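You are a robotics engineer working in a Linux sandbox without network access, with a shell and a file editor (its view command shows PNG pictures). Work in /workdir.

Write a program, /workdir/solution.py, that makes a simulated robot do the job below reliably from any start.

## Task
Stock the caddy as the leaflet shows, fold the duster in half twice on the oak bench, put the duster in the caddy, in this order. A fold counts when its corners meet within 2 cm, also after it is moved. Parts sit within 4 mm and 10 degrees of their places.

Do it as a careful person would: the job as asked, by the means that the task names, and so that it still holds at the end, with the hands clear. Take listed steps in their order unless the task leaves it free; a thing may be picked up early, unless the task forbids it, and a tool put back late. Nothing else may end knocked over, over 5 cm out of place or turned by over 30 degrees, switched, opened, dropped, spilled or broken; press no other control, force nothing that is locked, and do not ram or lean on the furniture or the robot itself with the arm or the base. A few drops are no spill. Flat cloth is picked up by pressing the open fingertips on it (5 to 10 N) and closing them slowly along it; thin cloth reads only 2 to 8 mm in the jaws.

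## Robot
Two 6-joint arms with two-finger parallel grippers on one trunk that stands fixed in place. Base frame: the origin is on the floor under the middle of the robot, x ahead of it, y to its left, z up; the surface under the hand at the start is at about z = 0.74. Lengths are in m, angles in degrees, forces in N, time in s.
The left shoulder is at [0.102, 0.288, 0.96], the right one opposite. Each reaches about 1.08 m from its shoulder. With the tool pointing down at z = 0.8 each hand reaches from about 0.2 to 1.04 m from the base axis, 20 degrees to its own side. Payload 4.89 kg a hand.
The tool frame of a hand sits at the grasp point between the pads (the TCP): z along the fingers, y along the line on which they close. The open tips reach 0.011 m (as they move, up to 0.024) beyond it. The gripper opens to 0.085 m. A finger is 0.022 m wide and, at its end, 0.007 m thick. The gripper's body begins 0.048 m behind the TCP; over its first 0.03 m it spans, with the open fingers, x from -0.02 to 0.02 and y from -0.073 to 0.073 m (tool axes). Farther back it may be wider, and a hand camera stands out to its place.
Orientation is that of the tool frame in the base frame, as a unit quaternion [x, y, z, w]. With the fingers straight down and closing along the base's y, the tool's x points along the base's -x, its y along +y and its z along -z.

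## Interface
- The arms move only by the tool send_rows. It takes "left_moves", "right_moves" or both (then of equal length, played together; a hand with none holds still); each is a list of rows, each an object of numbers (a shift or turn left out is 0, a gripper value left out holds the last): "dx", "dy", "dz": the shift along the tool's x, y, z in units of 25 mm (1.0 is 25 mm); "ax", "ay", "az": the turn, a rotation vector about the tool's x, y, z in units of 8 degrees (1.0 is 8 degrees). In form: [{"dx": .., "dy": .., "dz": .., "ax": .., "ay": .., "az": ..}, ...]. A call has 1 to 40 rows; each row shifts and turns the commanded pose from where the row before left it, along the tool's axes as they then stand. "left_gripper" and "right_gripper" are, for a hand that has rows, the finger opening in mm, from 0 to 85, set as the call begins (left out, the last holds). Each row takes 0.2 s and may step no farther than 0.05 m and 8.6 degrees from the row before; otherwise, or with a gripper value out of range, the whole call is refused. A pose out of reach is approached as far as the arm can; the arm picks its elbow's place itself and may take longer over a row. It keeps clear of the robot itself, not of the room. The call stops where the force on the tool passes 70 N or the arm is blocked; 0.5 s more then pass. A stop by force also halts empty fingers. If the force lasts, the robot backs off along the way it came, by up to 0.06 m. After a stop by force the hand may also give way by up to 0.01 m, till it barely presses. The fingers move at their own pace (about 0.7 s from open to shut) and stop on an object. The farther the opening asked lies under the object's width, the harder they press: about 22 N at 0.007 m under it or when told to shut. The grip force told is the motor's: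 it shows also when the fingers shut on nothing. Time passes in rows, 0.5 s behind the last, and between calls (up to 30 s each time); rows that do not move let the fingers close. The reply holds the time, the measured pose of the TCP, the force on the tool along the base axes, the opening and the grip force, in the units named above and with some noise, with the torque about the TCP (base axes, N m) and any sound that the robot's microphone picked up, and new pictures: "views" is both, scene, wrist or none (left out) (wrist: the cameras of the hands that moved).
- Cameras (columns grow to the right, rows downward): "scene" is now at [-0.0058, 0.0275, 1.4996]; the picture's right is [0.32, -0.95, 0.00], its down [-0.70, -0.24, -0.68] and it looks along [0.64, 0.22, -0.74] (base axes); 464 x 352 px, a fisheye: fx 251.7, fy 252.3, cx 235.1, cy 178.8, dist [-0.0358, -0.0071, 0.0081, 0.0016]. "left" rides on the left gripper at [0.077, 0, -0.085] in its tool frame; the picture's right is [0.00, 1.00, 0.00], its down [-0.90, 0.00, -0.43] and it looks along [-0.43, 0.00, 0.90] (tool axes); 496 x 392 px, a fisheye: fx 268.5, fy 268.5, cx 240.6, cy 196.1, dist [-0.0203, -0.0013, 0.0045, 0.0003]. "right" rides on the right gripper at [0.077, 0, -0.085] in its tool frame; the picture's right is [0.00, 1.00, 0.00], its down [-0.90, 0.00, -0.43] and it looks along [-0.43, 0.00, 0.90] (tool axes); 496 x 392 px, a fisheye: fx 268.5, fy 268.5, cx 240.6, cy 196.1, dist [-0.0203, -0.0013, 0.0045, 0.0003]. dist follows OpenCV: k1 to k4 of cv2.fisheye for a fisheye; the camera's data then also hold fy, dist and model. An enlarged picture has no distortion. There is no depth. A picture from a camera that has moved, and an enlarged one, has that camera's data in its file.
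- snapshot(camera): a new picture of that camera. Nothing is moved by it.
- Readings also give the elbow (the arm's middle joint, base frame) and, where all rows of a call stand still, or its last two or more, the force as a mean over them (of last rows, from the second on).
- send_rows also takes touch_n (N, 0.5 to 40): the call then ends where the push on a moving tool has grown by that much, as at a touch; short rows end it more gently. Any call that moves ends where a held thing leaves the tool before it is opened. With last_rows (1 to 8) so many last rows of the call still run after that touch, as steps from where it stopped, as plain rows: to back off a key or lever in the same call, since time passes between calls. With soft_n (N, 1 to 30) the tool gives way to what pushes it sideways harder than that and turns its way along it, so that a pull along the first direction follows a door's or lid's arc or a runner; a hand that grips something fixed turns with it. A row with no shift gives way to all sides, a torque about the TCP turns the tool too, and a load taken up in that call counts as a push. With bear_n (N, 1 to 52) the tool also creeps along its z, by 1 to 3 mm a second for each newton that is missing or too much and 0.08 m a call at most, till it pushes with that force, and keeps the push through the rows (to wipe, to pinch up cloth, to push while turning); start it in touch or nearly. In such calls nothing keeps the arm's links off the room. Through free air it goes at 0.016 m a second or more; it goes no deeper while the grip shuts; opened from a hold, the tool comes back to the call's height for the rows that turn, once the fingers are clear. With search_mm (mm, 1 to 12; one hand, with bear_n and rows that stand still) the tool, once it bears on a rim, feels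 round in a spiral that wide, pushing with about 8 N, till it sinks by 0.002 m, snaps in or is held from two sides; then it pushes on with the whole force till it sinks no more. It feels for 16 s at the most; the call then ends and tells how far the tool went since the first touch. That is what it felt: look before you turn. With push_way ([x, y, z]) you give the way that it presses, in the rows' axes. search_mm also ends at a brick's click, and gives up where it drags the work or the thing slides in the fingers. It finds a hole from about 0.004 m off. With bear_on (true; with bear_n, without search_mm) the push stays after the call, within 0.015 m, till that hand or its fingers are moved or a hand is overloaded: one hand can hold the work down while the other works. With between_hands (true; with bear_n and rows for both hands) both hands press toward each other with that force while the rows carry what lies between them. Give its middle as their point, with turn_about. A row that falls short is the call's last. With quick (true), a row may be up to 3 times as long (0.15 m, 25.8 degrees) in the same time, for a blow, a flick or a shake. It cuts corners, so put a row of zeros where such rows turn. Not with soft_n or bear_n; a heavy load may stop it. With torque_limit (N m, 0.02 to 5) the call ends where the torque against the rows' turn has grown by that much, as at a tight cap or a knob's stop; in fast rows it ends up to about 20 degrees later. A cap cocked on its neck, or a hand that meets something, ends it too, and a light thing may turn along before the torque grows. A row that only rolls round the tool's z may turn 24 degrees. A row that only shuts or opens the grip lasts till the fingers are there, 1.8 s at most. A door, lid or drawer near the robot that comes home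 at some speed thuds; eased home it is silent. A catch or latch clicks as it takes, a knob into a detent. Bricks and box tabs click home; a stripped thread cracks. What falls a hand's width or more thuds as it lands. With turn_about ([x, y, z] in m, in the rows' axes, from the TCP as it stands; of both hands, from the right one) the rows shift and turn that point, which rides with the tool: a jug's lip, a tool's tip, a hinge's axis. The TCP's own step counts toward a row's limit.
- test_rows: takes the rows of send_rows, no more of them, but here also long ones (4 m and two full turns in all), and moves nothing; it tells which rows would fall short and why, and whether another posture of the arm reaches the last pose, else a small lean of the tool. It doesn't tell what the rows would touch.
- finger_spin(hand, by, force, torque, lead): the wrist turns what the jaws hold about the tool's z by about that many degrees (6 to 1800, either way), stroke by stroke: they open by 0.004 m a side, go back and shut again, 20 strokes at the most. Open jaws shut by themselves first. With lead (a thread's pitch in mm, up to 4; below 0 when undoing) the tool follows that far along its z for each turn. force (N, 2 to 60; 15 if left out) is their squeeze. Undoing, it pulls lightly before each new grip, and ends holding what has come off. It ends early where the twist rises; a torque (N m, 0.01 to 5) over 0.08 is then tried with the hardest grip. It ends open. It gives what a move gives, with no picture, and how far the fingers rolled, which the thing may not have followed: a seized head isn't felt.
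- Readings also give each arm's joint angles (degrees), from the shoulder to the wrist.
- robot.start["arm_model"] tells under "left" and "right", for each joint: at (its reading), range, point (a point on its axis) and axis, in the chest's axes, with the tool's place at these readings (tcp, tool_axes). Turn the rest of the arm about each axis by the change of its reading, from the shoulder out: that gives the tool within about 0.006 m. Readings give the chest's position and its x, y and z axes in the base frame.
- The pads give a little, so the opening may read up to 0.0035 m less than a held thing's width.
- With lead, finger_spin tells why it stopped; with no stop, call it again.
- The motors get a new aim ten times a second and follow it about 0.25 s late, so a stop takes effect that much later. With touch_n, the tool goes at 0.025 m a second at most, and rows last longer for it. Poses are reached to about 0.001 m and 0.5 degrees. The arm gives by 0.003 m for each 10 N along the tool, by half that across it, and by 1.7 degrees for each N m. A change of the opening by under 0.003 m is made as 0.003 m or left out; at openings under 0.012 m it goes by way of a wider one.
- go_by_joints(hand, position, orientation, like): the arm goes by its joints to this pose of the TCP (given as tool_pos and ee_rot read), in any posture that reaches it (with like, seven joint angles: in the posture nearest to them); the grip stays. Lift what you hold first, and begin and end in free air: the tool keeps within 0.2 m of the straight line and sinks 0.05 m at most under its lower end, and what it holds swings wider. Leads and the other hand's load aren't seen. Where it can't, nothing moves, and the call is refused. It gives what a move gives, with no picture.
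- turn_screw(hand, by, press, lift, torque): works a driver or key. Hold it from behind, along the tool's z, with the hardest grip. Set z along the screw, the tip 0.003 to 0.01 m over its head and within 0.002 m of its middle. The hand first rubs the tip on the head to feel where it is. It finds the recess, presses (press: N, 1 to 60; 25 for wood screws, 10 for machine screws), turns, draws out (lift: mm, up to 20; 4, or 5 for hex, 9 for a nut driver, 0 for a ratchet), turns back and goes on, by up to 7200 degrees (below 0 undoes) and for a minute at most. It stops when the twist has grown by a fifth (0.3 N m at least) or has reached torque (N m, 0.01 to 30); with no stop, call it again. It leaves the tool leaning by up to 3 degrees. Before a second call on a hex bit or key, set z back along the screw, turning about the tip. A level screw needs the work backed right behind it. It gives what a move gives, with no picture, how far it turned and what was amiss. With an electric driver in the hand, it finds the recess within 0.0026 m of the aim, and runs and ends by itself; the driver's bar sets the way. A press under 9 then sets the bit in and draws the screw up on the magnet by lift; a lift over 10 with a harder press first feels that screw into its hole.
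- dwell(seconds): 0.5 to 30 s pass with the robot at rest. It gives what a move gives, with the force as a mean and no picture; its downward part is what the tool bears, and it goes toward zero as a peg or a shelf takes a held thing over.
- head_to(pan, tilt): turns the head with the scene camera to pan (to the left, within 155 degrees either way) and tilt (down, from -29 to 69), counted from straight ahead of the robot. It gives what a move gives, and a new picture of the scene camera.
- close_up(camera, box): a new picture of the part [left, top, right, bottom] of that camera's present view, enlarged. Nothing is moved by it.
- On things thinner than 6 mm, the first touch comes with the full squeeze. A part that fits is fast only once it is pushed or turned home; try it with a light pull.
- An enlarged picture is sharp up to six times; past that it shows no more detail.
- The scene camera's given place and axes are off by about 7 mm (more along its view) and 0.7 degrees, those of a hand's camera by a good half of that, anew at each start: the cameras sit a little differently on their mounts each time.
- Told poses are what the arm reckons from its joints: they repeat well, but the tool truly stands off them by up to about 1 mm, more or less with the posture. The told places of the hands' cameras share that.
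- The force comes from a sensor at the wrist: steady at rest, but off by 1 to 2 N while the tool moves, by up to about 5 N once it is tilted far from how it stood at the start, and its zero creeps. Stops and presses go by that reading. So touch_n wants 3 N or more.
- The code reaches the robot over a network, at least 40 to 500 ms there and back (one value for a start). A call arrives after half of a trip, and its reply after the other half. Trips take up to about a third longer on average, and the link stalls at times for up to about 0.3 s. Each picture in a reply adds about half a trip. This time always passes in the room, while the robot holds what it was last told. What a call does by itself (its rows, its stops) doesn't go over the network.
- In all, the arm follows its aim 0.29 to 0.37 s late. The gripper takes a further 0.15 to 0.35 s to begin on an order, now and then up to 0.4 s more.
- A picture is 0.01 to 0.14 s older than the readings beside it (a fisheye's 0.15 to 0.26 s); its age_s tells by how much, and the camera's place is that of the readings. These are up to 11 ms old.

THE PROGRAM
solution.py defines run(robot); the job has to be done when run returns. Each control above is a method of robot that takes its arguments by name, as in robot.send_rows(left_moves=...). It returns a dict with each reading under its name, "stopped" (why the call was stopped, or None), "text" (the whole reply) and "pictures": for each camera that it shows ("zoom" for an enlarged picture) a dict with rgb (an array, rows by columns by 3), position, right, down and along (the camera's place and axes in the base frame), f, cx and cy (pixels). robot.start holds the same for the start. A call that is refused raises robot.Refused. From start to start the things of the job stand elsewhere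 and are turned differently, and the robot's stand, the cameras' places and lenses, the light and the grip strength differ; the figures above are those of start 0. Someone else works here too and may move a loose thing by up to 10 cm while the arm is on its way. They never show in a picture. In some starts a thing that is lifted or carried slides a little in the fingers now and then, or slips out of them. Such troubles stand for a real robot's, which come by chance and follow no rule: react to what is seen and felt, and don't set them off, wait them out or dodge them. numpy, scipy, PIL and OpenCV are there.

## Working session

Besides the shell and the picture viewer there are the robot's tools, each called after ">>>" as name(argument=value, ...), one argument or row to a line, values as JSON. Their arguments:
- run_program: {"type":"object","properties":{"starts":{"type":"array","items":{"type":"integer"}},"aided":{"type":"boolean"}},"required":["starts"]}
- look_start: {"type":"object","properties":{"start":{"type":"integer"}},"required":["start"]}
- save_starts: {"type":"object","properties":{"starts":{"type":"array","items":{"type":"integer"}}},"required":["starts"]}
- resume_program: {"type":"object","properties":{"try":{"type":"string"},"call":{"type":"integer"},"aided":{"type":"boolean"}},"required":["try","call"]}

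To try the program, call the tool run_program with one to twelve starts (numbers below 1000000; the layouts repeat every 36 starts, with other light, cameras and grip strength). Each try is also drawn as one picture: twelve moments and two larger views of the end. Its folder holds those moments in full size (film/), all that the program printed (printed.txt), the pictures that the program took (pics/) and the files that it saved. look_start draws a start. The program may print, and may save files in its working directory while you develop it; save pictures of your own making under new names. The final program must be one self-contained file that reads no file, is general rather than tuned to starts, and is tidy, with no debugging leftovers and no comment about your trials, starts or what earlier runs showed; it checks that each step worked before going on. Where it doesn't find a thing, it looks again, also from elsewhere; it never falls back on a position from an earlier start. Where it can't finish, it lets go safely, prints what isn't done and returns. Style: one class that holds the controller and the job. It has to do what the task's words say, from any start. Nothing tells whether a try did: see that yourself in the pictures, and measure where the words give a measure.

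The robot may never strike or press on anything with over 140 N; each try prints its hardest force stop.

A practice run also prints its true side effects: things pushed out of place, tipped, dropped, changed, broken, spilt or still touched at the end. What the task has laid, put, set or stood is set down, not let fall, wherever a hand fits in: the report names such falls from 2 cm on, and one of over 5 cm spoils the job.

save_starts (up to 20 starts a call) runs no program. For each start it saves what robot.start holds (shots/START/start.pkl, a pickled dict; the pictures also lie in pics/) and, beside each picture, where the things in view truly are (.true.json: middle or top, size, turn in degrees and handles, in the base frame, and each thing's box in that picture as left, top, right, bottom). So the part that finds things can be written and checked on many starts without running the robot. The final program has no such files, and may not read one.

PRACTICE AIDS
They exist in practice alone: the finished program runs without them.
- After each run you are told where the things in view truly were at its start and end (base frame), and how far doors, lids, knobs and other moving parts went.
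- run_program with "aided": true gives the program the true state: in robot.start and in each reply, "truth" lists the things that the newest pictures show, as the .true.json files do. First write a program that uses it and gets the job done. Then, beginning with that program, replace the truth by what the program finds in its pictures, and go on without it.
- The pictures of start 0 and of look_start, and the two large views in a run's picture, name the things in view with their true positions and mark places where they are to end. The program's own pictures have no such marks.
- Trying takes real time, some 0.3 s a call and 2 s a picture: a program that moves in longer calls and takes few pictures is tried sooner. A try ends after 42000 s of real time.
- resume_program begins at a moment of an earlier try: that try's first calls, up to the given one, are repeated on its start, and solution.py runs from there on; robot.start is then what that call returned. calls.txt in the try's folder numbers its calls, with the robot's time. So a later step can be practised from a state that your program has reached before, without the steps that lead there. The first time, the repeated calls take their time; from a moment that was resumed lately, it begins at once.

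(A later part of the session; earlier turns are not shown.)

View /tmp/m.png

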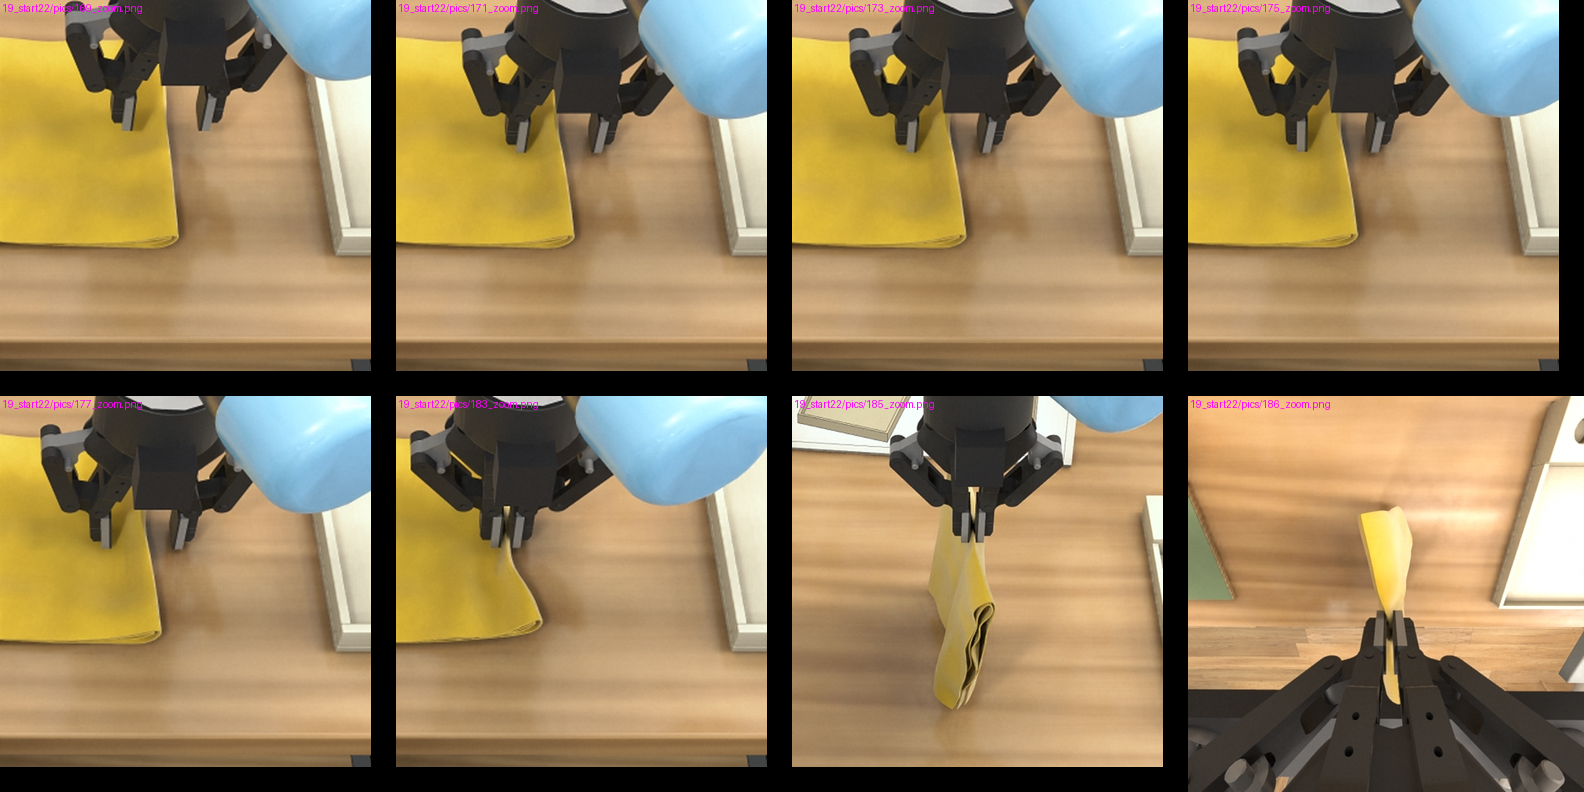

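```bash
cd /workdir; ls; ls dev runs; cat dev/mk.sh
```

```text
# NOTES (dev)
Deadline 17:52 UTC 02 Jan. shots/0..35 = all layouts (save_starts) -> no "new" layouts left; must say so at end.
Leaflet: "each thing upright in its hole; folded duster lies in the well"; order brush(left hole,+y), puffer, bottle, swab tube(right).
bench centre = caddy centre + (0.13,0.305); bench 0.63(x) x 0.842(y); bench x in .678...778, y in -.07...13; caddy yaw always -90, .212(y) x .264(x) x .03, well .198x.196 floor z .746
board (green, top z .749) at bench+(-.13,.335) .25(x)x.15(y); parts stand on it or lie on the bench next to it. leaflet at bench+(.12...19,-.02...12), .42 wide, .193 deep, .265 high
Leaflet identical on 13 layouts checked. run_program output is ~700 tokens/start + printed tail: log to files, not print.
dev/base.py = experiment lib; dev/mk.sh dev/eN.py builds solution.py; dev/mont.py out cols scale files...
Sim speed: ~1x real when cloth untouched, ~4x slower once cloth is touched. Pinch (open 45, touch, bear_n 7, close in steps) works; TCP z ~0.7654 closed, width .0024 on a corner.
Hanging by corner: kite, flaps inward, adjacent corners near axis.
__pycache__
dev
pics
runs
shots
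solution.py
start0
dev:
base.py
c2.py
c3.py
cl.py
col.py
e1.py
e10.py
e11.py
e12.py
e13.py
e2.py
e3.py
e4.py
e5.py
e6.py
e7.py
e8.py
e9.py
lay.py
mk.sh
mock.py
mont.py
summ.py
summ2.py

runs:
003_start0
004_start1
004_start13
004_start14
004_start19
004_start22
004_start25
004_start27
004_start30
004_start32
004_start34
004_start4
004_start8
005_start0
006_start0
006_start2
006_start7
007_start0
007_start1
007_start11
007_start20
007_start22
007_start4
007_start5
007_start7
008_start0
008_start1
008_start2
008_start3
008_start5
008_start7
009_start0
009_start23
009_start26
009_start30
009_start31
009_start5
010_start0
010_start1
010_start13
010_start2
010_start22
010_start23
010_start26
010_start3
010_start31
010_start4
010_start5
010_start7
011_start22
012_start22
013_start22
014_start22
015_start22
016_start22
017_start22
018_start22
019_start22
#!/bin/bash
cd /workdir; cat dev/base.py "$@" > solution.py; python3 -m py_compile solution.py
```

```bash
cd /workdir; cat dev/base.py dev/lay.py dev/c2.py
```

```text
import numpy as np, cv2, time, pickle
from scipy.spatial.transform import Rotation as Rot, Slerp
from PIL import Image
np.set_printoptions(precision=4,suppress=True,linewidth=200)
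HANDS=('left','right')
def unit(v):
    v=np.asarray(v,float); return v/np.linalg.norm(v)
def down(yaw=0.,lean=0.,roll=0.):
    """Tool pointing down, turned by yaw about z; lean>0 swings the fingertips toward the tool's -x (away from camera)."""
    return Rot.from_euler('z',yaw,degrees=True)*Rot.from_quat([0,1,0,0])*Rot.from_euler('y',-lean,degrees=True)*Rot.from_euler('x',roll,degrees=True)
def frame(z,x):
    z=unit(z); x=unit(np.asarray(x,float)-np.dot(x,z)*z)
    return Rot.from_matrix(np.c_[x,np.cross(z,x),z])
class View:
    def __init__(s,p):
        s.rgb=p.get('rgb'); s.pos=np.array(p['position'],float)
        s.R=Rot.from_matrix(np.c_[p['right'],p['down'],p['along']]).as_matrix()
        s.f=np.array([p['f'],p.get('fy',p['f'])]); s.c=np.array([p['cx'],p['cy']]); s.dist=p.get('dist')
    def project(s,P):
        q=(np.asarray(P,float)-s.pos)@s.R
        if s.dist is None: return q[...,:2]/q[...,2:]*s.f+s.c
        r=np.hypot(q[...,0],q[...,1])+1e-12; t=np.arctan2(r,q[...,2]); k=s.dist
        d=t*(1+t*t*(k[0]+t*t*(k[1]+t*t*(k[2]+t*t*k[3]))))
        return q[...,:2]*(d/r)[...,None]*s.f+s.c
    def rays(s,px):
        m=(np.asarray(px,float)-s.c)/s.f
        if s.dist is None: q=np.concatenate([m,np.ones_like(m[...,:1])],-1)
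        else:
            d=np.hypot(m[...,0],m[...,1])+1e-12; t=d.copy(); k=s.dist
            for _ in range(8): t=d/(1+t*t*(k[0]+t*t*(k[1]+t*t*(k[2]+t*t*k[3]))))
            q=np.concatenate([m*(np.sin(t)/d)[...,None],np.cos(t)[...,None]],-1)
        q=q@s.R.T
        return q/np.linalg.norm(q,axis=-1,keepdims=True)
    def on_plane(s,px,z):
        d=s.rays(px); return s.pos+d*((z-s.pos[2])/d[...,2:])
class Bot:
    def __init__(s,robot):
        s.robot=robot; s.last=robot.start; s.full={}; s.t0=time.time(); s.take(robot.start)
    def take(s,r):
        if 'left_tool_pos' in r: s.last=r
        for c,p in r.get('pictures',{}).items():
            if c!='zoom': s.full[c]=View(p)
        if r.get('truth') is not None: s.truth=r['truth']
        return r
    def T(s,name,top=False):
        for t in s.truth:
            if t['name']==name and ('top' in t)==top: return t
    def pos(s,h): return np.array(s.last[h+'_tool_pos'],float)
    def rot(s,h): return Rot.from_quat(s.last[h+'_ee_rot'])
    def force(s,h): return np.array(s.last[h+'_wrist_force'],float)
    def width(s,h): return s.last[h+'_grip_width']
    def say(s,tag,h=None):
        o=f"{tag}: t={s.last['time_s']} real={time.time()-s.t0:.0f} stop={s.last.get('stopped')}"
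        for k in ([h] if h else HANDS): o+=f" | {k[0]} {s.pos(k)} F{s.force(k)} w{s.width(k)} g{s.last[k+'_gripper_force']}"
        print(o,flush=True)
    def rows(s,paths,step=0.04,turn=8.,still=0):
        """paths: hand -> list of (pos,rot) waypoints, equal length"""
        out={h:[] for h in paths}; cur={h:(s.pos(h),s.rot(h)) for h in paths}
        for i in range(len(next(iter(paths.values())))):
            tgt={h:(cur[h][0] if paths[h][i][0] is None else np.array(paths[h][i][0],float),cur[h][1] if paths[h][i][1] is None else paths[h][i][1]) for h in paths}
            n=max(max(np.linalg.norm(tgt[h][0]-cur[h][0])/step,np.degrees((cur[h][1].inv()*tgt[h][1]).magnitude())/turn) for h in paths)
            n=max(1,int(np.ceil(n-1e-6)))
            for h in paths:
                p,R=cur[h]; dp=(tgt[h][0]-p)/n; w=(R.inv()*tgt[h][1]).as_rotvec()/n
                for k in range(n):
                    d=R.inv().apply(dp)/0.025; a=np.degrees(w)/8
                    out[h].append(dict(zip(('dx','dy','dz','ax','ay','az'),map(float,(*d,*a)))))
                    R=R*Rot.from_rotvec(w)
                cur[h]=tgt[h]
        for h in paths: out[h]+=[{'dx':0.0}]*still
        return out
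    def go(s,paths,step=0.04,turn=8.,grip=None,still=0,views=None,**kw):
        rows=s.rows(paths,step,turn,still); n=len(next(iter(rows.values())))
        for i in range(0,n,40):
            a={h+'_moves':r[i:i+40] for h,r in rows.items()}
            if grip is not None and i==0:
                for h in rows:
                    g=grip.get(h) if isinstance(grip,dict) else grip
                    if g is not None: a[h+'_gripper']=float(g)
            if views and i+40>=n: a['views']=views
            r=s.take(s.robot.send_rows(**a,**kw))
            if r['stopped']: break
        return r
    def move(s,h,p=None,R=None,**kw): return s.go({h:[(p,R)]},**kw)
    def hold(s,hs,n,**kw):
        hs=[hs] if isinstance(hs,str) else hs
        a={h+'_moves':[{'dx':0.0}]*n for h in hs}
        g=kw.pop('grip',None)
        if g is not None:
            for h in hs: a[h+'_gripper']=float(g)
        return s.take(s.robot.send_rows(**a,**kw))
    def snap(s,c):
        s.take(s.robot.snapshot(camera=c)); return s.full[c]
    def camnow(s,c):
        if c=='scene': return s.full[c]
        v=s.full[c]; w=View.__new__(View); w.__dict__.update(v.__dict__)
        R=s.rot(c); w.pos=s.pos(c)+R.apply([0.077,0,-0.085])
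        w.R=R.as_matrix()@np.c_[[0,1,0],[-0.903,0,-0.4297],[-0.4297,0,0.903]]
        return w
    def zoom(s,c,P,r):
        v=s.camnow(c); P=np.asarray(P,float); m=v.project(P); h=r/np.linalg.norm(P-v.pos)*v.f[0]
        H,W=v.rgb.shape[:2]
        box=[int(max(0,m[0]-h)),int(max(0,m[1]-h)),int(min(W,m[0]+h)),int(min(H,m[1]+h))]
        r=s.take(s.robot.close_up(camera=c,box=box)); return View(r['pictures']['zoom'])
    def look(s,P):
        d=np.asarray(P,float)-[0,0,1.5]
        s.take(s.robot.head_to(pan=float(np.degrees(np.arctan2(d[1],d[0]))),tilt=float(np.degrees(np.arctan2(-d[2],np.hypot(d[0],d[1]))))))
    def cloth(s,tag=''):
        t=s.T('duster')
        if t is None: print(tag,'no duster'); return None
        C=np.array(t['own_corners']); e=[np.linalg.norm(C[i]-C[(i+1)%4]) for i in range(4)]
        print(tag,'corners',C.tolist(),'open',t['lies_open'],'top',t['top_z'],'sides',np.round(e,3),flush=True); return C
LAY={(0.62, 0.46, 1.0): 0, (0.5, 0.26, 1.09): 1, (0.58, 0.42, 1.09): 2, (0.56, 0.38, 1.07): 3, (0.61, 0.5, 1.02): 4, (0.61, 0.41, 0.99): 5, (0.61, 0.33, 1.04): 6, (0.55, 0.35, 1.06): 7, (0.57, 0.47, 0.99): 8, (0.61, 0.39, 1.09): 9, (0.54, 0.39, 1.0): 10, (0.6, 0.38, 1.0): 11, (0.61, 0.39, 1.0): 12, (0.58, 0.25, 1.07): 13, (0.52, 0.37, 1.07): 14, (0.63, 0.35, 1.06): 15, (0.5, 0.32, 1.09): 16, (0.48, 0.41, 1.0): 17, (0.49, 0.34, 1.08): 18, (0.54, 0.58, 1.02): 19, (0.58, 0.34, 1.08): 20, (0.49, 0.36, 1.06): 21, (0.6, 0.27, 1.01): 22, (0.57, 0.35, 1.05): 23, (0.45, 0.42, 1.05): 24, (0.59, 0.45, 0.99): 25, (0.6, 0.34, 1.07): 26, (0.46, 0.39, 1.09): 27, (0.6, 0.36, 1.06): 28, (0.63, 0.37, 1.02): 29, (0.55, 0.44, 1.09): 30, (0.49, 0.4, 1.09): 31, (0.48, 0.54, 1.07): 32, (0.62, 0.37, 1.03): 33, (0.67, 0.29, 1.0): 34, (0.66, 0.38, 1.0): 35}
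import builtins
_log=open('log.txt','w')
def print(*a,**k): builtins.print(*a,file=_log,flush=True)
def layout(robot):
    p=np.array(robot.start['left_tool_pos']); return LAY[min(LAY,key=lambda k:np.linalg.norm(p-k))]
ZT=0.74; R0=Rot.from_quat([0,1,0,0]); MID={'left':-20,'right':20}
def ortho(v,c,half=0.3,res=0.001,z=0.741):
    n=int(2*half/res); k=(np.arange(n)-n/2+0.5)*res
    P=np.stack(np.broadcast_arrays((c[0]-k)[:,None],(c[1]-k)[None,:],z),-1)
    px=v.project(P).astype(np.float32)
    return cv2.remap(v.rgb,px[...,0],px[...,1],cv2.INTER_CUBIC),P
def yellow(rgb):
    L=np.log(cv2.GaussianBlur(rgb.astype(np.float32),(0,0),1)+8)
    return (L[...,1]-L[...,2]>0.56)&(L[...,0]-L[...,1]<0.4)&(L[...,0]-L[...,1]>0.03)
def outline(img,P):
    m=cv2.morphologyEx(yellow(img).astype(np.uint8),cv2.MORPH_CLOSE,np.ones((3,3)))
    c=max(cv2.findContours(m,cv2.RETR_EXTERNAL,cv2.CHAIN_APPROX_NONE)[0],key=cv2.contourArea)[:,0]
    return P[c[:,1],c[:,0],:2],cv2.contourArea(c)*1e-6
def yawof(u): return np.degrees(np.arctan2(u[1],u[0]))
def dirof(a): return np.array([np.cos(np.radians(a)),np.sin(np.radians(a))])
def wrap(a,mid=0,span=360): return (a-mid+span/2)%span-span/2+mid
def P3(p,z): return np.array([p[0],p[1],z])
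def pose(p,yaw,tilt=(0,0)): return np.array([*p,yaw,*tilt],float)
def rot_of(q): return Rot.from_rotvec(np.radians([-q[5],q[4],0]))*Rot.from_euler('z',q[3],degrees=True)*R0
class Cl(Bot):
    k=0
    def setup(s):
        s.B=np.array(s.T('caddy')['centre'])+[0.13,0.305,-0.015]; s.W=s.B+[-0.15,0.02,0]
    def q(s,h):
        R=s.rot(h); up=-R.apply([0,0,1]); a=np.degrees(np.arccos(np.clip(up[2],-1,1))); t=up[:2]/(np.hypot(*up[:2])+1e-9)*a
        x=(Rot.from_rotvec(np.radians([-t[1],t[0],0])).inv()*R).apply([-1,0,0]); j=s.last[h+'_joint angles']
        return pose(s.pos(h),wrap(yawof(x),(j[6]-j[0])*(1 if h=='left' else -1)),t)
    def dense(s,paths,step,turn):
        cur={h:s.q(h) for h in paths}; out={h:[] for h in paths}
        for i in range(len(next(iter(paths.values())))):
            d={h:np.asarray(paths[h][i])-cur[h] for h in paths}
            n=max(1,int(np.ceil(max(max(np.linalg.norm(v[:3])/step,(abs(v[3])+np.hypot(*v[4:]))/turn) for v in d.values())-1e-6)))
            for h in paths:
                out[h]+=[(lambda q:(q[:3],rot_of(q)))(cur[h]+d[h]*(k+1)/n) for k in range(n)]; cur[h]=cur[h]+d[h]
        return out
    def fly(s,paths,step=0.045,turn=8.,**kw):
        r=s.go(s.dense(paths,step,turn),step=1,turn=30,**kw)
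        if r['stopped']: print('STOP',r['stopped'])
        for h in paths:
            e=np.linalg.norm(s.pos(h)-paths[h][-1][:3])
            if e>0.008: print('SHORT',h,round(e,3),r['text'][:300].replace('\n',' '))
        return r
    def up(s,h,dz): return s.q(h)+[0,0,dz,0,0,0]
    def park(s,h): return pose(s.W+[-0.02,0.33 if h=='left' else -0.33,0.27],0)
    def top(s,h,tag,c=None,z=1.03):
        c=s.W if c is None else c
        s.fly({h:[pose(P3(c,z)+[0.03,0,0],0,(15,0))]},views='wrist',grip=85)
        img,P=ortho(s.full[h],s.W); C=s.cloth(tag); out,a=outline(img,P); print('  area',round(a,4))
        im=img.copy()
        for i,p in enumerate(C if C is not None else []):
            cv2.circle(im,(int(300-(p[1]-s.W[1])*1000),int(300-(p[0]-s.W[0])*1000)),5,(255,0,0),1)
        s.k+=1; Image.fromarray(im[50:550,30:570]).save(f'o{s.k:02d}_{tag}.png')
        return out,C
    def press(s,g,w,steps=(0,),f=7):
        """g: hand -> pose (z ignored)"""
        def at(q,z): q=q.copy(); q[2]=z; return q
        dz=np.interp(w,[0,45,65,85],[0,0.001,0.005,0.013])
        s.fly({h:[at(s.q(h),max(s.pos(h)[2],0.84)),at(q,0.84),at(q,0.775-dz)] for h,q in g.items()},grip=w)
        s.fly({h:[at(q,0.7645-dz)] for h,q in g.items()},step=0.004,bear_n=f,still=1)
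        for x in steps: s.hold(list(g),3,grip=x,bear_n=f)
        print('pinched',{h:(s.width(h),s.pos(h)[2]) for h in g})
    def nip(s,h,p,u,final,bite=0.027,gap=0.008):
        """pose for closing along u; final = direction of the inner finger later on"""
        turn=wrap(final-yawof(u)); yaw=wrap(yawof(u)+90+turn/2,MID[h],180)-turn/2
        return pose(P3(p[:2]+u*(bite-gap)/2,0),yaw),yaw+turn
    def inward(s,out,c,r=0.035):
        o=out[np.argmin(np.hypot(*(out-c[:2]).T))]; return unit(out[np.hypot(*(out-o).T)<r].mean(0)-o)
    def err(s,tag):
        C=s.cloth(tag); D=np.linalg.norm(C[:,None]-C,axis=2)
        print('ERR',tag,np.round(np.sort(D[np.triu_indices(4,1)])*1000),'z',np.round((C[:,2]-0.74)*1000)); return C
    def sweep(s,dirs,w=30,d=0.04):
        s.hold(list(dirs),2,grip=w)
        s.fly({h:[s.q(h)+[*(u*d),0,0,0,0],s.q(h)+[*(u*(d+0.01)),0.06,0,0,0]] for h,u in dirs.items()},step=0.015)
    def pair(s,c,D,yl,yr,a=0):
        v=P3(dirof(90+a)*D/2,0); return {'left':pose(s.W+c+v,yl),'right':pose(s.W+c-v,yr)}
    def both(s,L,**kw): return s.fly({h:[q[h] for q in L] for h in HANDS},**kw)
    def hang(s,D,yl,yr,H,x=-0.14):
        ql,qr=s.q('left'),s.q('right'); m=(ql+qr)[:3]/2-s.W; a=wrap(yawof(ql-qr)-90); d=np.linalg.norm((ql-qr)[:2]); L=[]
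        for t,z in ((0,0.12),(1/3,0.2),(2/3,H-0.04),(1,H)):
            L.append(s.pair(P3(m*(1-t)+t*np.array([x,0,0]),z),min(D,d)*(1-t)+D*t,ql[3]*(1-t)+yl*t,qr[3]*(1-t)+yr*t,a*(1-t)))
        s.both(L,still=2,views='scene'); s.say('hang'); s.cloth('hang'); s.zoom('scene',s.W+[x,0,H-0.15],0.25)
    def flatten(s,L=0.31):
        W=s.W
        C=s.cloth('start'); m=np.array(s.T('duster')['centre']); c=C[1]; u=unit((m-c)[:2])
        s.fly({'right':[s.park('right')]})
        q,yl=s.nip('left',c,u,-110); s.press({'left':q},35)
        s.fly({'left':[s.up('left',0.1),pose(W+[-0.07,-0.11,0.47],yl),pose(W+[-0.06,-0.09,0.39],yl),pose(W+[0.05,0.2,0.13],yl)]})
        out,C=s.top('right','kite',W+[0,-0.1,0])
        c=C[3]; k=np.argmin(np.hypot(*(out-c[:2]).T)); o=np.roll(out,-k,0); cand=[]
        for side in (o,o[::-1]):
            d=np.hypot(*(side-side[0]).T); j=np.argmax(d>0.085); j0=np.argmax(d>0.06); j1=np.argmax(d>0.11)
            t=unit(side[j1]-side[j0]); n=np.array([-t[1],t[0]]); n*=np.sign(n@(out.mean(0)-side[j]))
            e=unit(side[j1]-side[0]); cand.append((np.abs((side[:j1]-side[0])@[-e[1],e[0]]).max(),side[j],n))
        _,p,u=min(cand,key=lambda x:x[0]); print('edge',[round(x[0],4) for x in cand],p,u)
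        chord=yawof(s.pos('left')[:2]-p)
        q,yr=s.nip('right',p,u,yawof(u)+wrap(90-chord)); s.press({'right':q},35)
        yl=s.q('left')[3]+wrap(90-chord); D=0.325
        s.hang(D,yl,yr,0.31,-0.10)
        s.both([s.pair([-0.09,0,0.24],D,yl,yr),s.pair([0.135,0,0.035],D,yl,yr)],step=0.04)
        s.hold('right',2,grip=30); s.fly({'right':[s.up('right',0.1)],'left':[s.q('left')+[-0.015,-0.015,0.01,0,0,0]]})
        out,C=s.top('right','tent',W+[0,-0.08,0])
        i=min((0,2),key=lambda i:C[i,0]-C[i,1]); u=s.inward(out,C[i])
        q,yr=s.nip('right',C[i],u,yawof(u)+wrap(180-yawof(u),150)); s.press({'right':q},35)
        return u
```

```bash
cd /workdir; cat dev/c3.py dev/e9.py dev/e13.py
```

```text
L=0.31
def view_of(v): return dict(rgb=v.rgb,pos=v.pos,R=v.R,f=v.f,c=v.c,dist=v.dist)
def resample(o,step=0.002):
    o=np.r_[o,o[:1]]; d=np.r_[0,np.cumsum(np.hypot(*np.diff(o,axis=0).T))]; t=np.arange(0,d[-1],step)
    return np.c_[np.interp(t,d,o[:,0]),np.interp(t,d,o[:,1])]
def candidates(out):
    """convex bends of the outline: point, inward direction, angle, straightness"""
    from scipy.ndimage import gaussian_filter1d, maximum_filter1d
    o=gaussian_filter1d(resample(out),1,axis=0,mode='wrap'); n=len(o)
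    if np.sum(o[:,0]*np.roll(o[:,1],-1)-o[:,1]*np.roll(o[:,0],-1))<0: o=o[::-1]
    a=np.roll(o,12,0)-o; b=np.roll(o,-12,0)-o
    ang=np.degrees(np.arctan2(b[:,0]*a[:,1]-b[:,1]*a[:,0],(a*b).sum(1)))%360
    res=[]
    for i in np.nonzero((-ang==maximum_filter1d(-ang,21,mode='wrap'))&(ang<160))[0]:
        arms=[]; dev=0
        for sg in (-1,1):
            p=o[(i+sg*np.arange(3,26))%n]; u,sv,vt=np.linalg.svd(p-p.mean(0)); t=vt[0]*np.sign(vt[0]@(p[-1]-p[0])); arms.append(t); dev+=sv[1]/np.sqrt(len(p))
        an=np.degrees(np.arccos(np.clip(arms[0]@arms[1],-1,1)))
        u=unit(o[(i+np.arange(-15,16))%n].mean(0)-o[i])
        res.append(dict(p=o[i],u=u,ang=an,dev=dev,arms=arms,score=-abs(an-90)/25-dev/0.003))
    return res
class C3(Cl):
    def survey(s,tag,h='right'):
        o='left' if h=='right' else 'right'
        s.fly({h:[s.up(h,max(0,0.9-s.pos(h)[2])),pose(s.W+[0.085,0,0.385],0,(8.5,0))],o:[s.up(o,max(0,0.9-s.pos(o)[2])),s.park(o)]},grip=0)
        s.hold(h,1)
        v=s.camnow(h); px=v.project(s.W+[[0.2,0.29,0],[0.2,-0.27,0],[-0.2,0.29,0],[-0.2,-0.27,0],[0.2,0,0],[-0.2,0,0],[0,0.29,0],[0,-0.27,0]])
        box=[int(max(0,px[:,0].min())),int(max(0,px[:,1].min())),int(min(496,px[:,0].max())),int(min(392,px[:,1].max()))]
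        z=View(s.take(s.robot.close_up(camera=h,box=box))['pictures']['zoom'])
        img,P=ortho(z,s.W); C=s.cloth(tag); out,a=outline(img,P); print('  area',round(a,4),'t',s.last['time_s'],'real',int(time.time()-s.t0))
        s.k+=1; pickle.dump(dict(view=view_of(z),C=C,W=s.W,tag=tag),open(f'v{s.k:02d}_{tag}.pkl','wb'))
        s.img=img.copy(); s.tag=tag
        for p in (C if C is not None else []): s.mark(p,(255,0,0),5)
        return out,a,C
    def mark(s,p,col,r):
        cv2.circle(s.img,(int(300-(p[1]-s.W[1])*1000),int(300-(p[0]-s.W[0])*1000)),r,col,1)
        Image.fromarray(s.img[90:510,20:580]).save(f'o{s.k:02d}_{s.tag}.png')
    def pinch(s,g,w=50,f=7,steps=(25,0)):
        """g: hand -> (xy,yaw); returns the hands that hold"""
        dz=np.interp(w,[0,45,65,85],[0,0.001,0.005,0.013]); Q=lambda h,z: pose(P3(g[h][0],z),g[h][1])
        def at(q,z): q=q.copy(); q[2]=z; return q
        r=s.fly({h:[at(s.q(h),max(s.pos(h)[2],0.82)),Q(h,max(0.82,min(0.88,s.pos(h)[2]))),Q(h,0.777-dz)] for h in g},grip=w)
        if r['stopped'] or any(np.linalg.norm(s.pos(h)[:2]-g[h][0])>0.006 for h in g): print('NOREACH'); return None
        s.fly({h:[Q(h,0.7655-dz)] for h in g},step=0.004,bear_n=f,still=1); z0={h:s.pos(h)[2] for h in g}
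        for x in steps: s.hold(list(g),3,grip=x,bear_n=f)
        s.fly({h:[s.up(h,0.012)] for h in g},step=0.012,still=1)
        print('PINCH w',w,{h:(s.width(h),round(float(z0[h]),4)) for h in g})
        return [h for h in g if s.width(h)>0.0012]
    def grab(s,g,inw,w=50):
        held=s.pinch(g,w)
        if held is None: return []
        for k in (1,2):
            rest={h:(g[h][0]+inw[h]*0.008*k,g[h][1]) for h in g if h not in held}
            if rest: held+=s.pinch(rest,65,steps=(50,35,20,0)) or []
        return held
    def let_go(s,hs,away,w=28):
        s.hold(hs,2,grip=w)
        s.fly({h:[s.q(h)+[*(away*0.012),0.006,0,0,0],s.q(h)+[*(away*0.015),0.07,0,0,0]] for h in hs},step=0.025)
    def lay_one(s,h):
        sg=1 if h=='left' else -1; y=-90*sg; W=s.W
        s.fly({h:[s.up(h,0.12),pose(W+[-0.02,-0.08*sg,0.49],y)]},still=1)
        s.fly({h:[pose(W+[-0.02,-0.08*sg,0.42],y),pose(W+[-0.02,0.02*sg,0.30],y),pose(W+[-0.02,0.19*sg,0.032],y)]})
        s.let_go([h],np.array([0,sg]))
    def lay_two(s,shake):
        W=s.W; ql,qr=s.q('left'),s.q('right'); m=(ql+qr)[:3]/2-W; a=wrap(yawof(ql-qr)-90); d=np.linalg.norm((ql-qr)[:2]); x=-0.135; H=0.37; path=[]
        for t,z in ((0,0.12),(1/3,0.2),(2/3,H-0.06),(1,H)):
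            path.append(s.pair(P3(m*(1-t)+t*np.array([x,0,0]),z),d,ql[3]*(1-t)-90*t,qr[3]*(1-t)+90*t,a*(1-t)))
        r=s.both(path,still=1)
        if r['stopped']: return False
        if d<0.32:
            r=s.both([s.pair([x,0,H],0.33,-90,90)],step=0.003,touch_n=3.5)
            D=np.linalg.norm(s.pos('left')-s.pos('right')); print('STRETCH',round(d,3),round(D,3),s.force('left'),s.force('right'),s.width('left'),s.width('right'))
            D-=0.008 if r['stopped'] else 0
        else: D=d
        s.both([s.pair([x,0,H],D,-90,90)],step=0.01)
        if shake:
            s.both([s.pair([x+dx,0,H+dz],D,-90,90) for dx,dz in ((0.1,0.03),(0.1,0.03),(0,0),(0,0),(0.1,0.03),(0.1,0.03),(0,0),(0,0))],step=0.12,quick=True,still=3)
        s.cloth('hang'); s.zoom('scene',W+[x,0,H-0.17],0.25); s.cloth('hang')
        s.both([s.pair([x,0,0.33],D,-90,90),s.pair([x+0.03,0,0.27],D,-90,90),s.pair([0.125,0,0.032],D,-90,90)],step=0.035)
        print('laid',s.width('left'),s.width('right'))
        s.let_go(list(HANDS),np.array([1,0])); return True
    def smooth(s,n):
        out,a,C=s.survey('heap'); trust=[]
        for it in range(8):
            cs=candidates(out)
            for c in cs:
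                c['true']=min(np.hypot(*(C[:,:2]-c['p']).T))<0.025
                c['score']+=3*c['true']; s.mark(c['p'],(0,0,255),2)
            best=None
            if a>0.036:
                for i,p in enumerate(cs):
                    for q in cs:
                        v=p['p']-q['p']; d=np.hypot(*v)
                        if v[1]<0.07 or d<0.18 or d>0.37: continue
                        sc=p['score']+q['score']-max(0,0.27-d)/0.03-max(0,d-0.325)/0.012-(p['p'][0]+q['p'][0]-2*s.W[0])*3
                        if best is None or sc>best[0]: best=(sc,p,q)
            if best:
                _,p,q=best; e=yawof(q['p']-p['p']); print('PAIR',it,round(best[0],2),[(c['true'],int(c['ang'])) for c in (p,q)],round(np.hypot(*(p['p']-q['p'])),3),int(e))
                g={'left':(p['p']+p['u']*0.027,e),'right':(q['p']+q['u']*0.027,e+180)}; inw={'left':p['u'],'right':q['u']}
            else:
                p=max(cs,key=lambda c:c['score']); h='left' if p['p'][1]>s.W[1]-0.02 else 'right'; print('ONE',it,h,p['true'],int(p['ang']))
                g={h:(p['p']+p['u']*0.027,wrap(yawof(p['u']),-40 if h=='left' else 40,180))}; inw={h:p['u']}
            for h in g: s.mark(g[h][0],(255,255,255),8)
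            held=s.grab(g,inw)
            if len(held)==2:
                if not s.lay_two((n+it)%2): s.hold(HANDS,3,grip=30)
            elif held:
                o='left' if held[0]=='right' else 'right'
                s.fly({o:[s.up(o,0.1),s.park(o)]}); s.lay_one(held[0])
            out,a,C=s.survey(f'it{it}')
            if s.is_flat(C,a): print('FLAT after',it+1); return C
        return None
    def is_flat(s,C,a):
        return a>0.085 and min(np.linalg.norm(C[i]-C[i-1]) for i in range(4))>0.292
def run(robot):
    s=C3(robot); s.W=W=np.array([0.528,0.0,0.74]); s.full={}
    s.snap('scene'); s.snap('right'); C=s.cloth('begin')
    nl,nr=C[0,:2],C[3,:2]; v=unit(nl-nr); f=np.array([v[1],-v[0]]); ml,mr=nl+f*0.155,nr+f*0.155; e=yawof(-v)
    held=s.grab({'left':(ml-v*0.018,e),'right':(mr+v*0.018,e+180)},{'left':-v*0,'right':v*0})
    D=np.linalg.norm(ml-mr)-0.038
    s.both([{h:s.up(h,0.18) for h in HANDS},s.pair([-0.1,0,0.21],D,-90,90)],step=0.025,still=2); s.snap('scene'); s.err('hang1')
    s.snap('left'); s.zoom('left',W+[-0.1,0.13,0.1],0.07); s.zoom('right',W+[-0.1,-0.13,0.1],0.07)
    s.both([s.pair([-0.195,0,0.19],D,-90,90),s.pair([-0.195,0,0.09],D,-90,90),s.pair([-0.15,0,0.05],D,-90,90),s.pair([-0.1,0,0.04],D,-90,90),s.pair([0.06,0,0.03],D,-90,90)],step=0.025,views='scene'); s.err('laid1')
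    s.let_go(list(HANDS),np.array([1,0]),20)
    out,a,C=s.survey('fold1'); C=s.err('fold1')
    o=np.argsort(-C[:,1]); cl=C[o[:2],:2].mean(0); cr=C[o[2:],:2].mean(0)
    v=unit(cl-cr); a=yawof(v)-90; m=(cl+cr)/2+dirof(a)*0.075
    if not s.pinch({'right':(m,a)},50,f=9): return
    s.fly({'right':[s.up('right',0.17),pose(W+[-0.03,0.1,0.19],0)]},step=0.025,still=2); s.zoom('scene',s.pos('right')-[0,0,0.1],0.15); s.zoom('right',s.pos('right')-[0,0,0.1],0.12); s.err('hang2')
    s.fly({'right':[pose(W+[-0.03,0.09,0.16],0),pose(W+[-0.03,0.02,0.125],0),pose(W+[-0.03,-0.11,0.031],0)]},step=0.02)
    s.let_go(['right'],np.array([0,-1]),24)
    out,a,C=s.survey('fold2'); C=s.err('fold2')
def run(robot):
    s=C3(robot); s.W=W=np.array([0.528,0.0,0.74]); s.full={}
    s.snap('scene'); s.snap('right'); s.snap('left'); C=s.cloth('begin'); well=np.array([0.521,-0.325,0.746])
    p=np.array([0.5,-0.124]); u=np.array([0,1.]); w=42; c=p+u*(0.027-w/2000); h='right'
    s.fly({h:[pose(P3(c,0.84),180),pose(P3(c,0.79),180)]},grip=w); s.zoom('scene',P3(p,0.76)-[0.03,0,0],0.08)
    s.fly({h:[pose(P3(c,0.766),180)]},step=0.004,bear_n=3,still=1); s.say('down',h); s.zoom('scene',P3(p,0.76)-[0.03,0,0],0.08); s.cloth('down')
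    for k in (1,2,3):
        s.fly({h:[s.q(h)+[0,0.005,0,0,0,0]]},step=0.0025,bear_n=3); s.say('rub',h); s.zoom('scene',P3(p,0.76)-[0.03,0,0],0.08); s.cloth('rub')
    for x in (32,22,12,0):
        s.fly({h:[s.q(h)+[0,0.005,0,0,0,0]]},step=0.0025,bear_n=3,grip=x,still=0 if x else 2)
    s.say('shut',h); s.zoom('scene',P3(p,0.76)-[0.03,0,0],0.08); s.cloth('shut')
    s.fly({'right':[s.up('right',0.05)+[0,0.01,0,0,0,0],s.up('right',0.17)+[0,0.05,0,0,0,0]]},step=0.02,still=2); s.zoom('scene',s.pos('right')-[0,0,0.07],0.15); s.zoom('right',s.pos('right')-[0,0,0.07],0.12); s.err('hang')
```

```bash
cd /workdir; cat runs/019_start22/log.txt | cut -c1-260; tail -15 runs/019_start22/calls.txt | cut -c1-200; ls runs/019_start22/pics | tail -20; cat dev/e10.py dev/mont.py
```

```text
begin corners [[0.424, 0.033, 0.745], [0.434, 0.039, 0.745], [0.432, 0.035, 0.743], [0.427, 0.025, 0.743]] open 0.27 top 0.762 sides [0.012 0.005 0.011 0.009]
down: t=310.6 real=12 stop=None | r [ 0.5004 -0.118   0.7655] F[0.1 0.5 3.8] w0.042 g0.5
down corners [[0.424, 0.033, 0.745], [0.434, 0.039, 0.745], [0.432, 0.035, 0.743], [0.427, 0.025, 0.743]] open 0.27 top 0.762 sides [0.012 0.005 0.011 0.009]
rub: t=312.2 real=20 stop=None | r [ 0.5004 -0.1133  0.7653] F[-1.  -1.1  2.2] w0.042 g0.0
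rub corners [[0.424, 0.035, 0.745], [0.434, 0.041, 0.744], [0.432, 0.036, 0.743], [0.427, 0.027, 0.743]] open 0.26 top 0.762 sides [0.012 0.005 0.01  0.009]
rub: t=313.8 real=26 stop=None | r [ 0.5007 -0.1087  0.7652] F[ 0.  -1.8  2.9] w0.0424 g0.1
rub corners [[0.424, 0.038, 0.745], [0.434, 0.044, 0.744], [0.432, 0.039, 0.743], [0.427, 0.029, 0.743]] open 0.26 top 0.762 sides [0.012 0.005 0.011 0.01 ]
rub: t=315.4 real=30 stop=None | r [ 0.5002 -0.1034  0.7651] F[ 0.5 -0.9  2.1] w0.0424 g0.0
rub corners [[0.424, 0.043, 0.745], [0.434, 0.049, 0.744], [0.432, 0.044, 0.743], [0.427, 0.035, 0.743]] open 0.26 top 0.762 sides [0.012 0.005 0.01  0.009]
shut: t=321.9 real=64 stop=None | r [ 0.5006 -0.0834  0.7683] F[-0.5 -1.5  3.4] w0.006 g12.7
shut corners [[0.419, 0.05, 0.745], [0.429, 0.056, 0.744], [0.427, 0.051, 0.743], [0.422, 0.041, 0.742]] open 0.25 top 0.769 sides [0.012 0.005 0.011 0.01 ]
hang corners [[0.419, -0.037, 0.777], [0.43, -0.041, 0.767], [0.425, -0.047, 0.768], [0.428, -0.052, 0.767]] open 0.07 top 0.928 sides [0.015 0.008 0.006 0.02 ]
ERR hang [ 6.  8. 11. 15. 15. 20.] z [37. 27. 28. 27.]
134 310.9 s close_up
135 312.2 s send_rows
136 312.4 s close_up
137 313.8 s send_rows
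138 314.1 s close_up
139 315.4 s send_rows
140 315.6 s close_up
141 317.7 s send_rows
142 318.9 s send_rows
143 320.2 s send_rows
144 321.9 s send_rows
145 322.1 s close_up
146 325.5 s send_rows
147 325.7 s close_up
148 326.0 s close_up
166_right.json
166_right.png
167_left.json
167_left.png
169_zoom.json
169_zoom.png
171_zoom.json
171_zoom.png
173_zoom.json
173_zoom.png
175_zoom.json
175_zoom.png
177_zoom.json
177_zoom.png
183_zoom.json
183_zoom.png
185_zoom.json
185_zoom.png
186_zoom.json
186_zoom.png
MODE='b'
def run(robot):
    s=C3(robot); s.W=W=np.array([0.528,0.0,0.74]); s.full={}
    s.snap('scene'); s.snap('right'); C=s.cloth('begin'); well=np.array([0.521,-0.325,0.746])
    p=np.array([0.5,-0.124])
    if MODE=='a':
        s.pinch({'right':(p+[0,0.018],90)},50,f=9); y=90; e=-0.062
    else:
        s.pinch({'right':(p+[0,0.026],0)},60,f=9,steps=(45,25,0)); y=0; e=-0.05
    s.zoom('scene',P3(p,0.76),0.15); s.err('pinched')
    s.fly({'right':[s.up('right',0.06)+[0,-0.01,0,0,0,0],pose(well+[0,0.12,0.115],y),pose(well+[0,0.04,0.11],y)]},step=0.02); s.zoom('scene',s.pos('right')-[0,-0.05,0.05],0.15); s.err('mid')
    s.fly({'right':[pose(well+[0,e,0.06],y),pose(well+[0,e,0.036],y)]},step=0.02); s.err('in')
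    if MODE=='a':
        s.fly({'right':[pose(well+[0,e,0.028],y)]},step=0.004,bear_n=3,still=1)
        s.hold('right',3,grip=25,bear_n=3); s.hold('right',3,grip=48,bear_n=3); s.fly({'right':[s.up('right',0.08)]})
    else: s.let_go(['right'],np.array([0,-0.3]),26)
    s.W=P3(well,0.74); s.survey('well'); C=s.err('well'); s.zoom('right',C.mean(0),0.05); s.zoom('scene',well,0.15)
import sys
from PIL import Image, ImageDraw
def mont(files,out,cols,scale=1.0,labels=None):
    ims=[Image.open(f).convert('RGB') if isinstance(f,str) else Image.fromarray(f) for f in files]
    ims=[i.resize((int(i.width*scale),int(i.height*scale)),Image.LANCZOS) for i in ims]
    w=max(i.width for i in ims);h=max(i.height for i in ims)
    rows=(len(ims)+cols-1)//cols
    M=Image.new('RGB',(w*cols,h*rows))
    d=ImageDraw.Draw(M)
    for k,i in enumerate(ims):
        M.paste(i,((k%cols)*w,(k//cols)*h))
        lab=labels[k] if labels else (files[k][-28:] if isinstance(files[k],str) else str(k))
        d.text(((k%cols)*w+2,(k//cols)*h+2),lab,fill=(255,0,255))
    M.save(out)
if __name__=='__main__':
    mont(sys.argv[4:],sys.argv[1],int(sys.argv[2]),float(sys.argv[3]))
```

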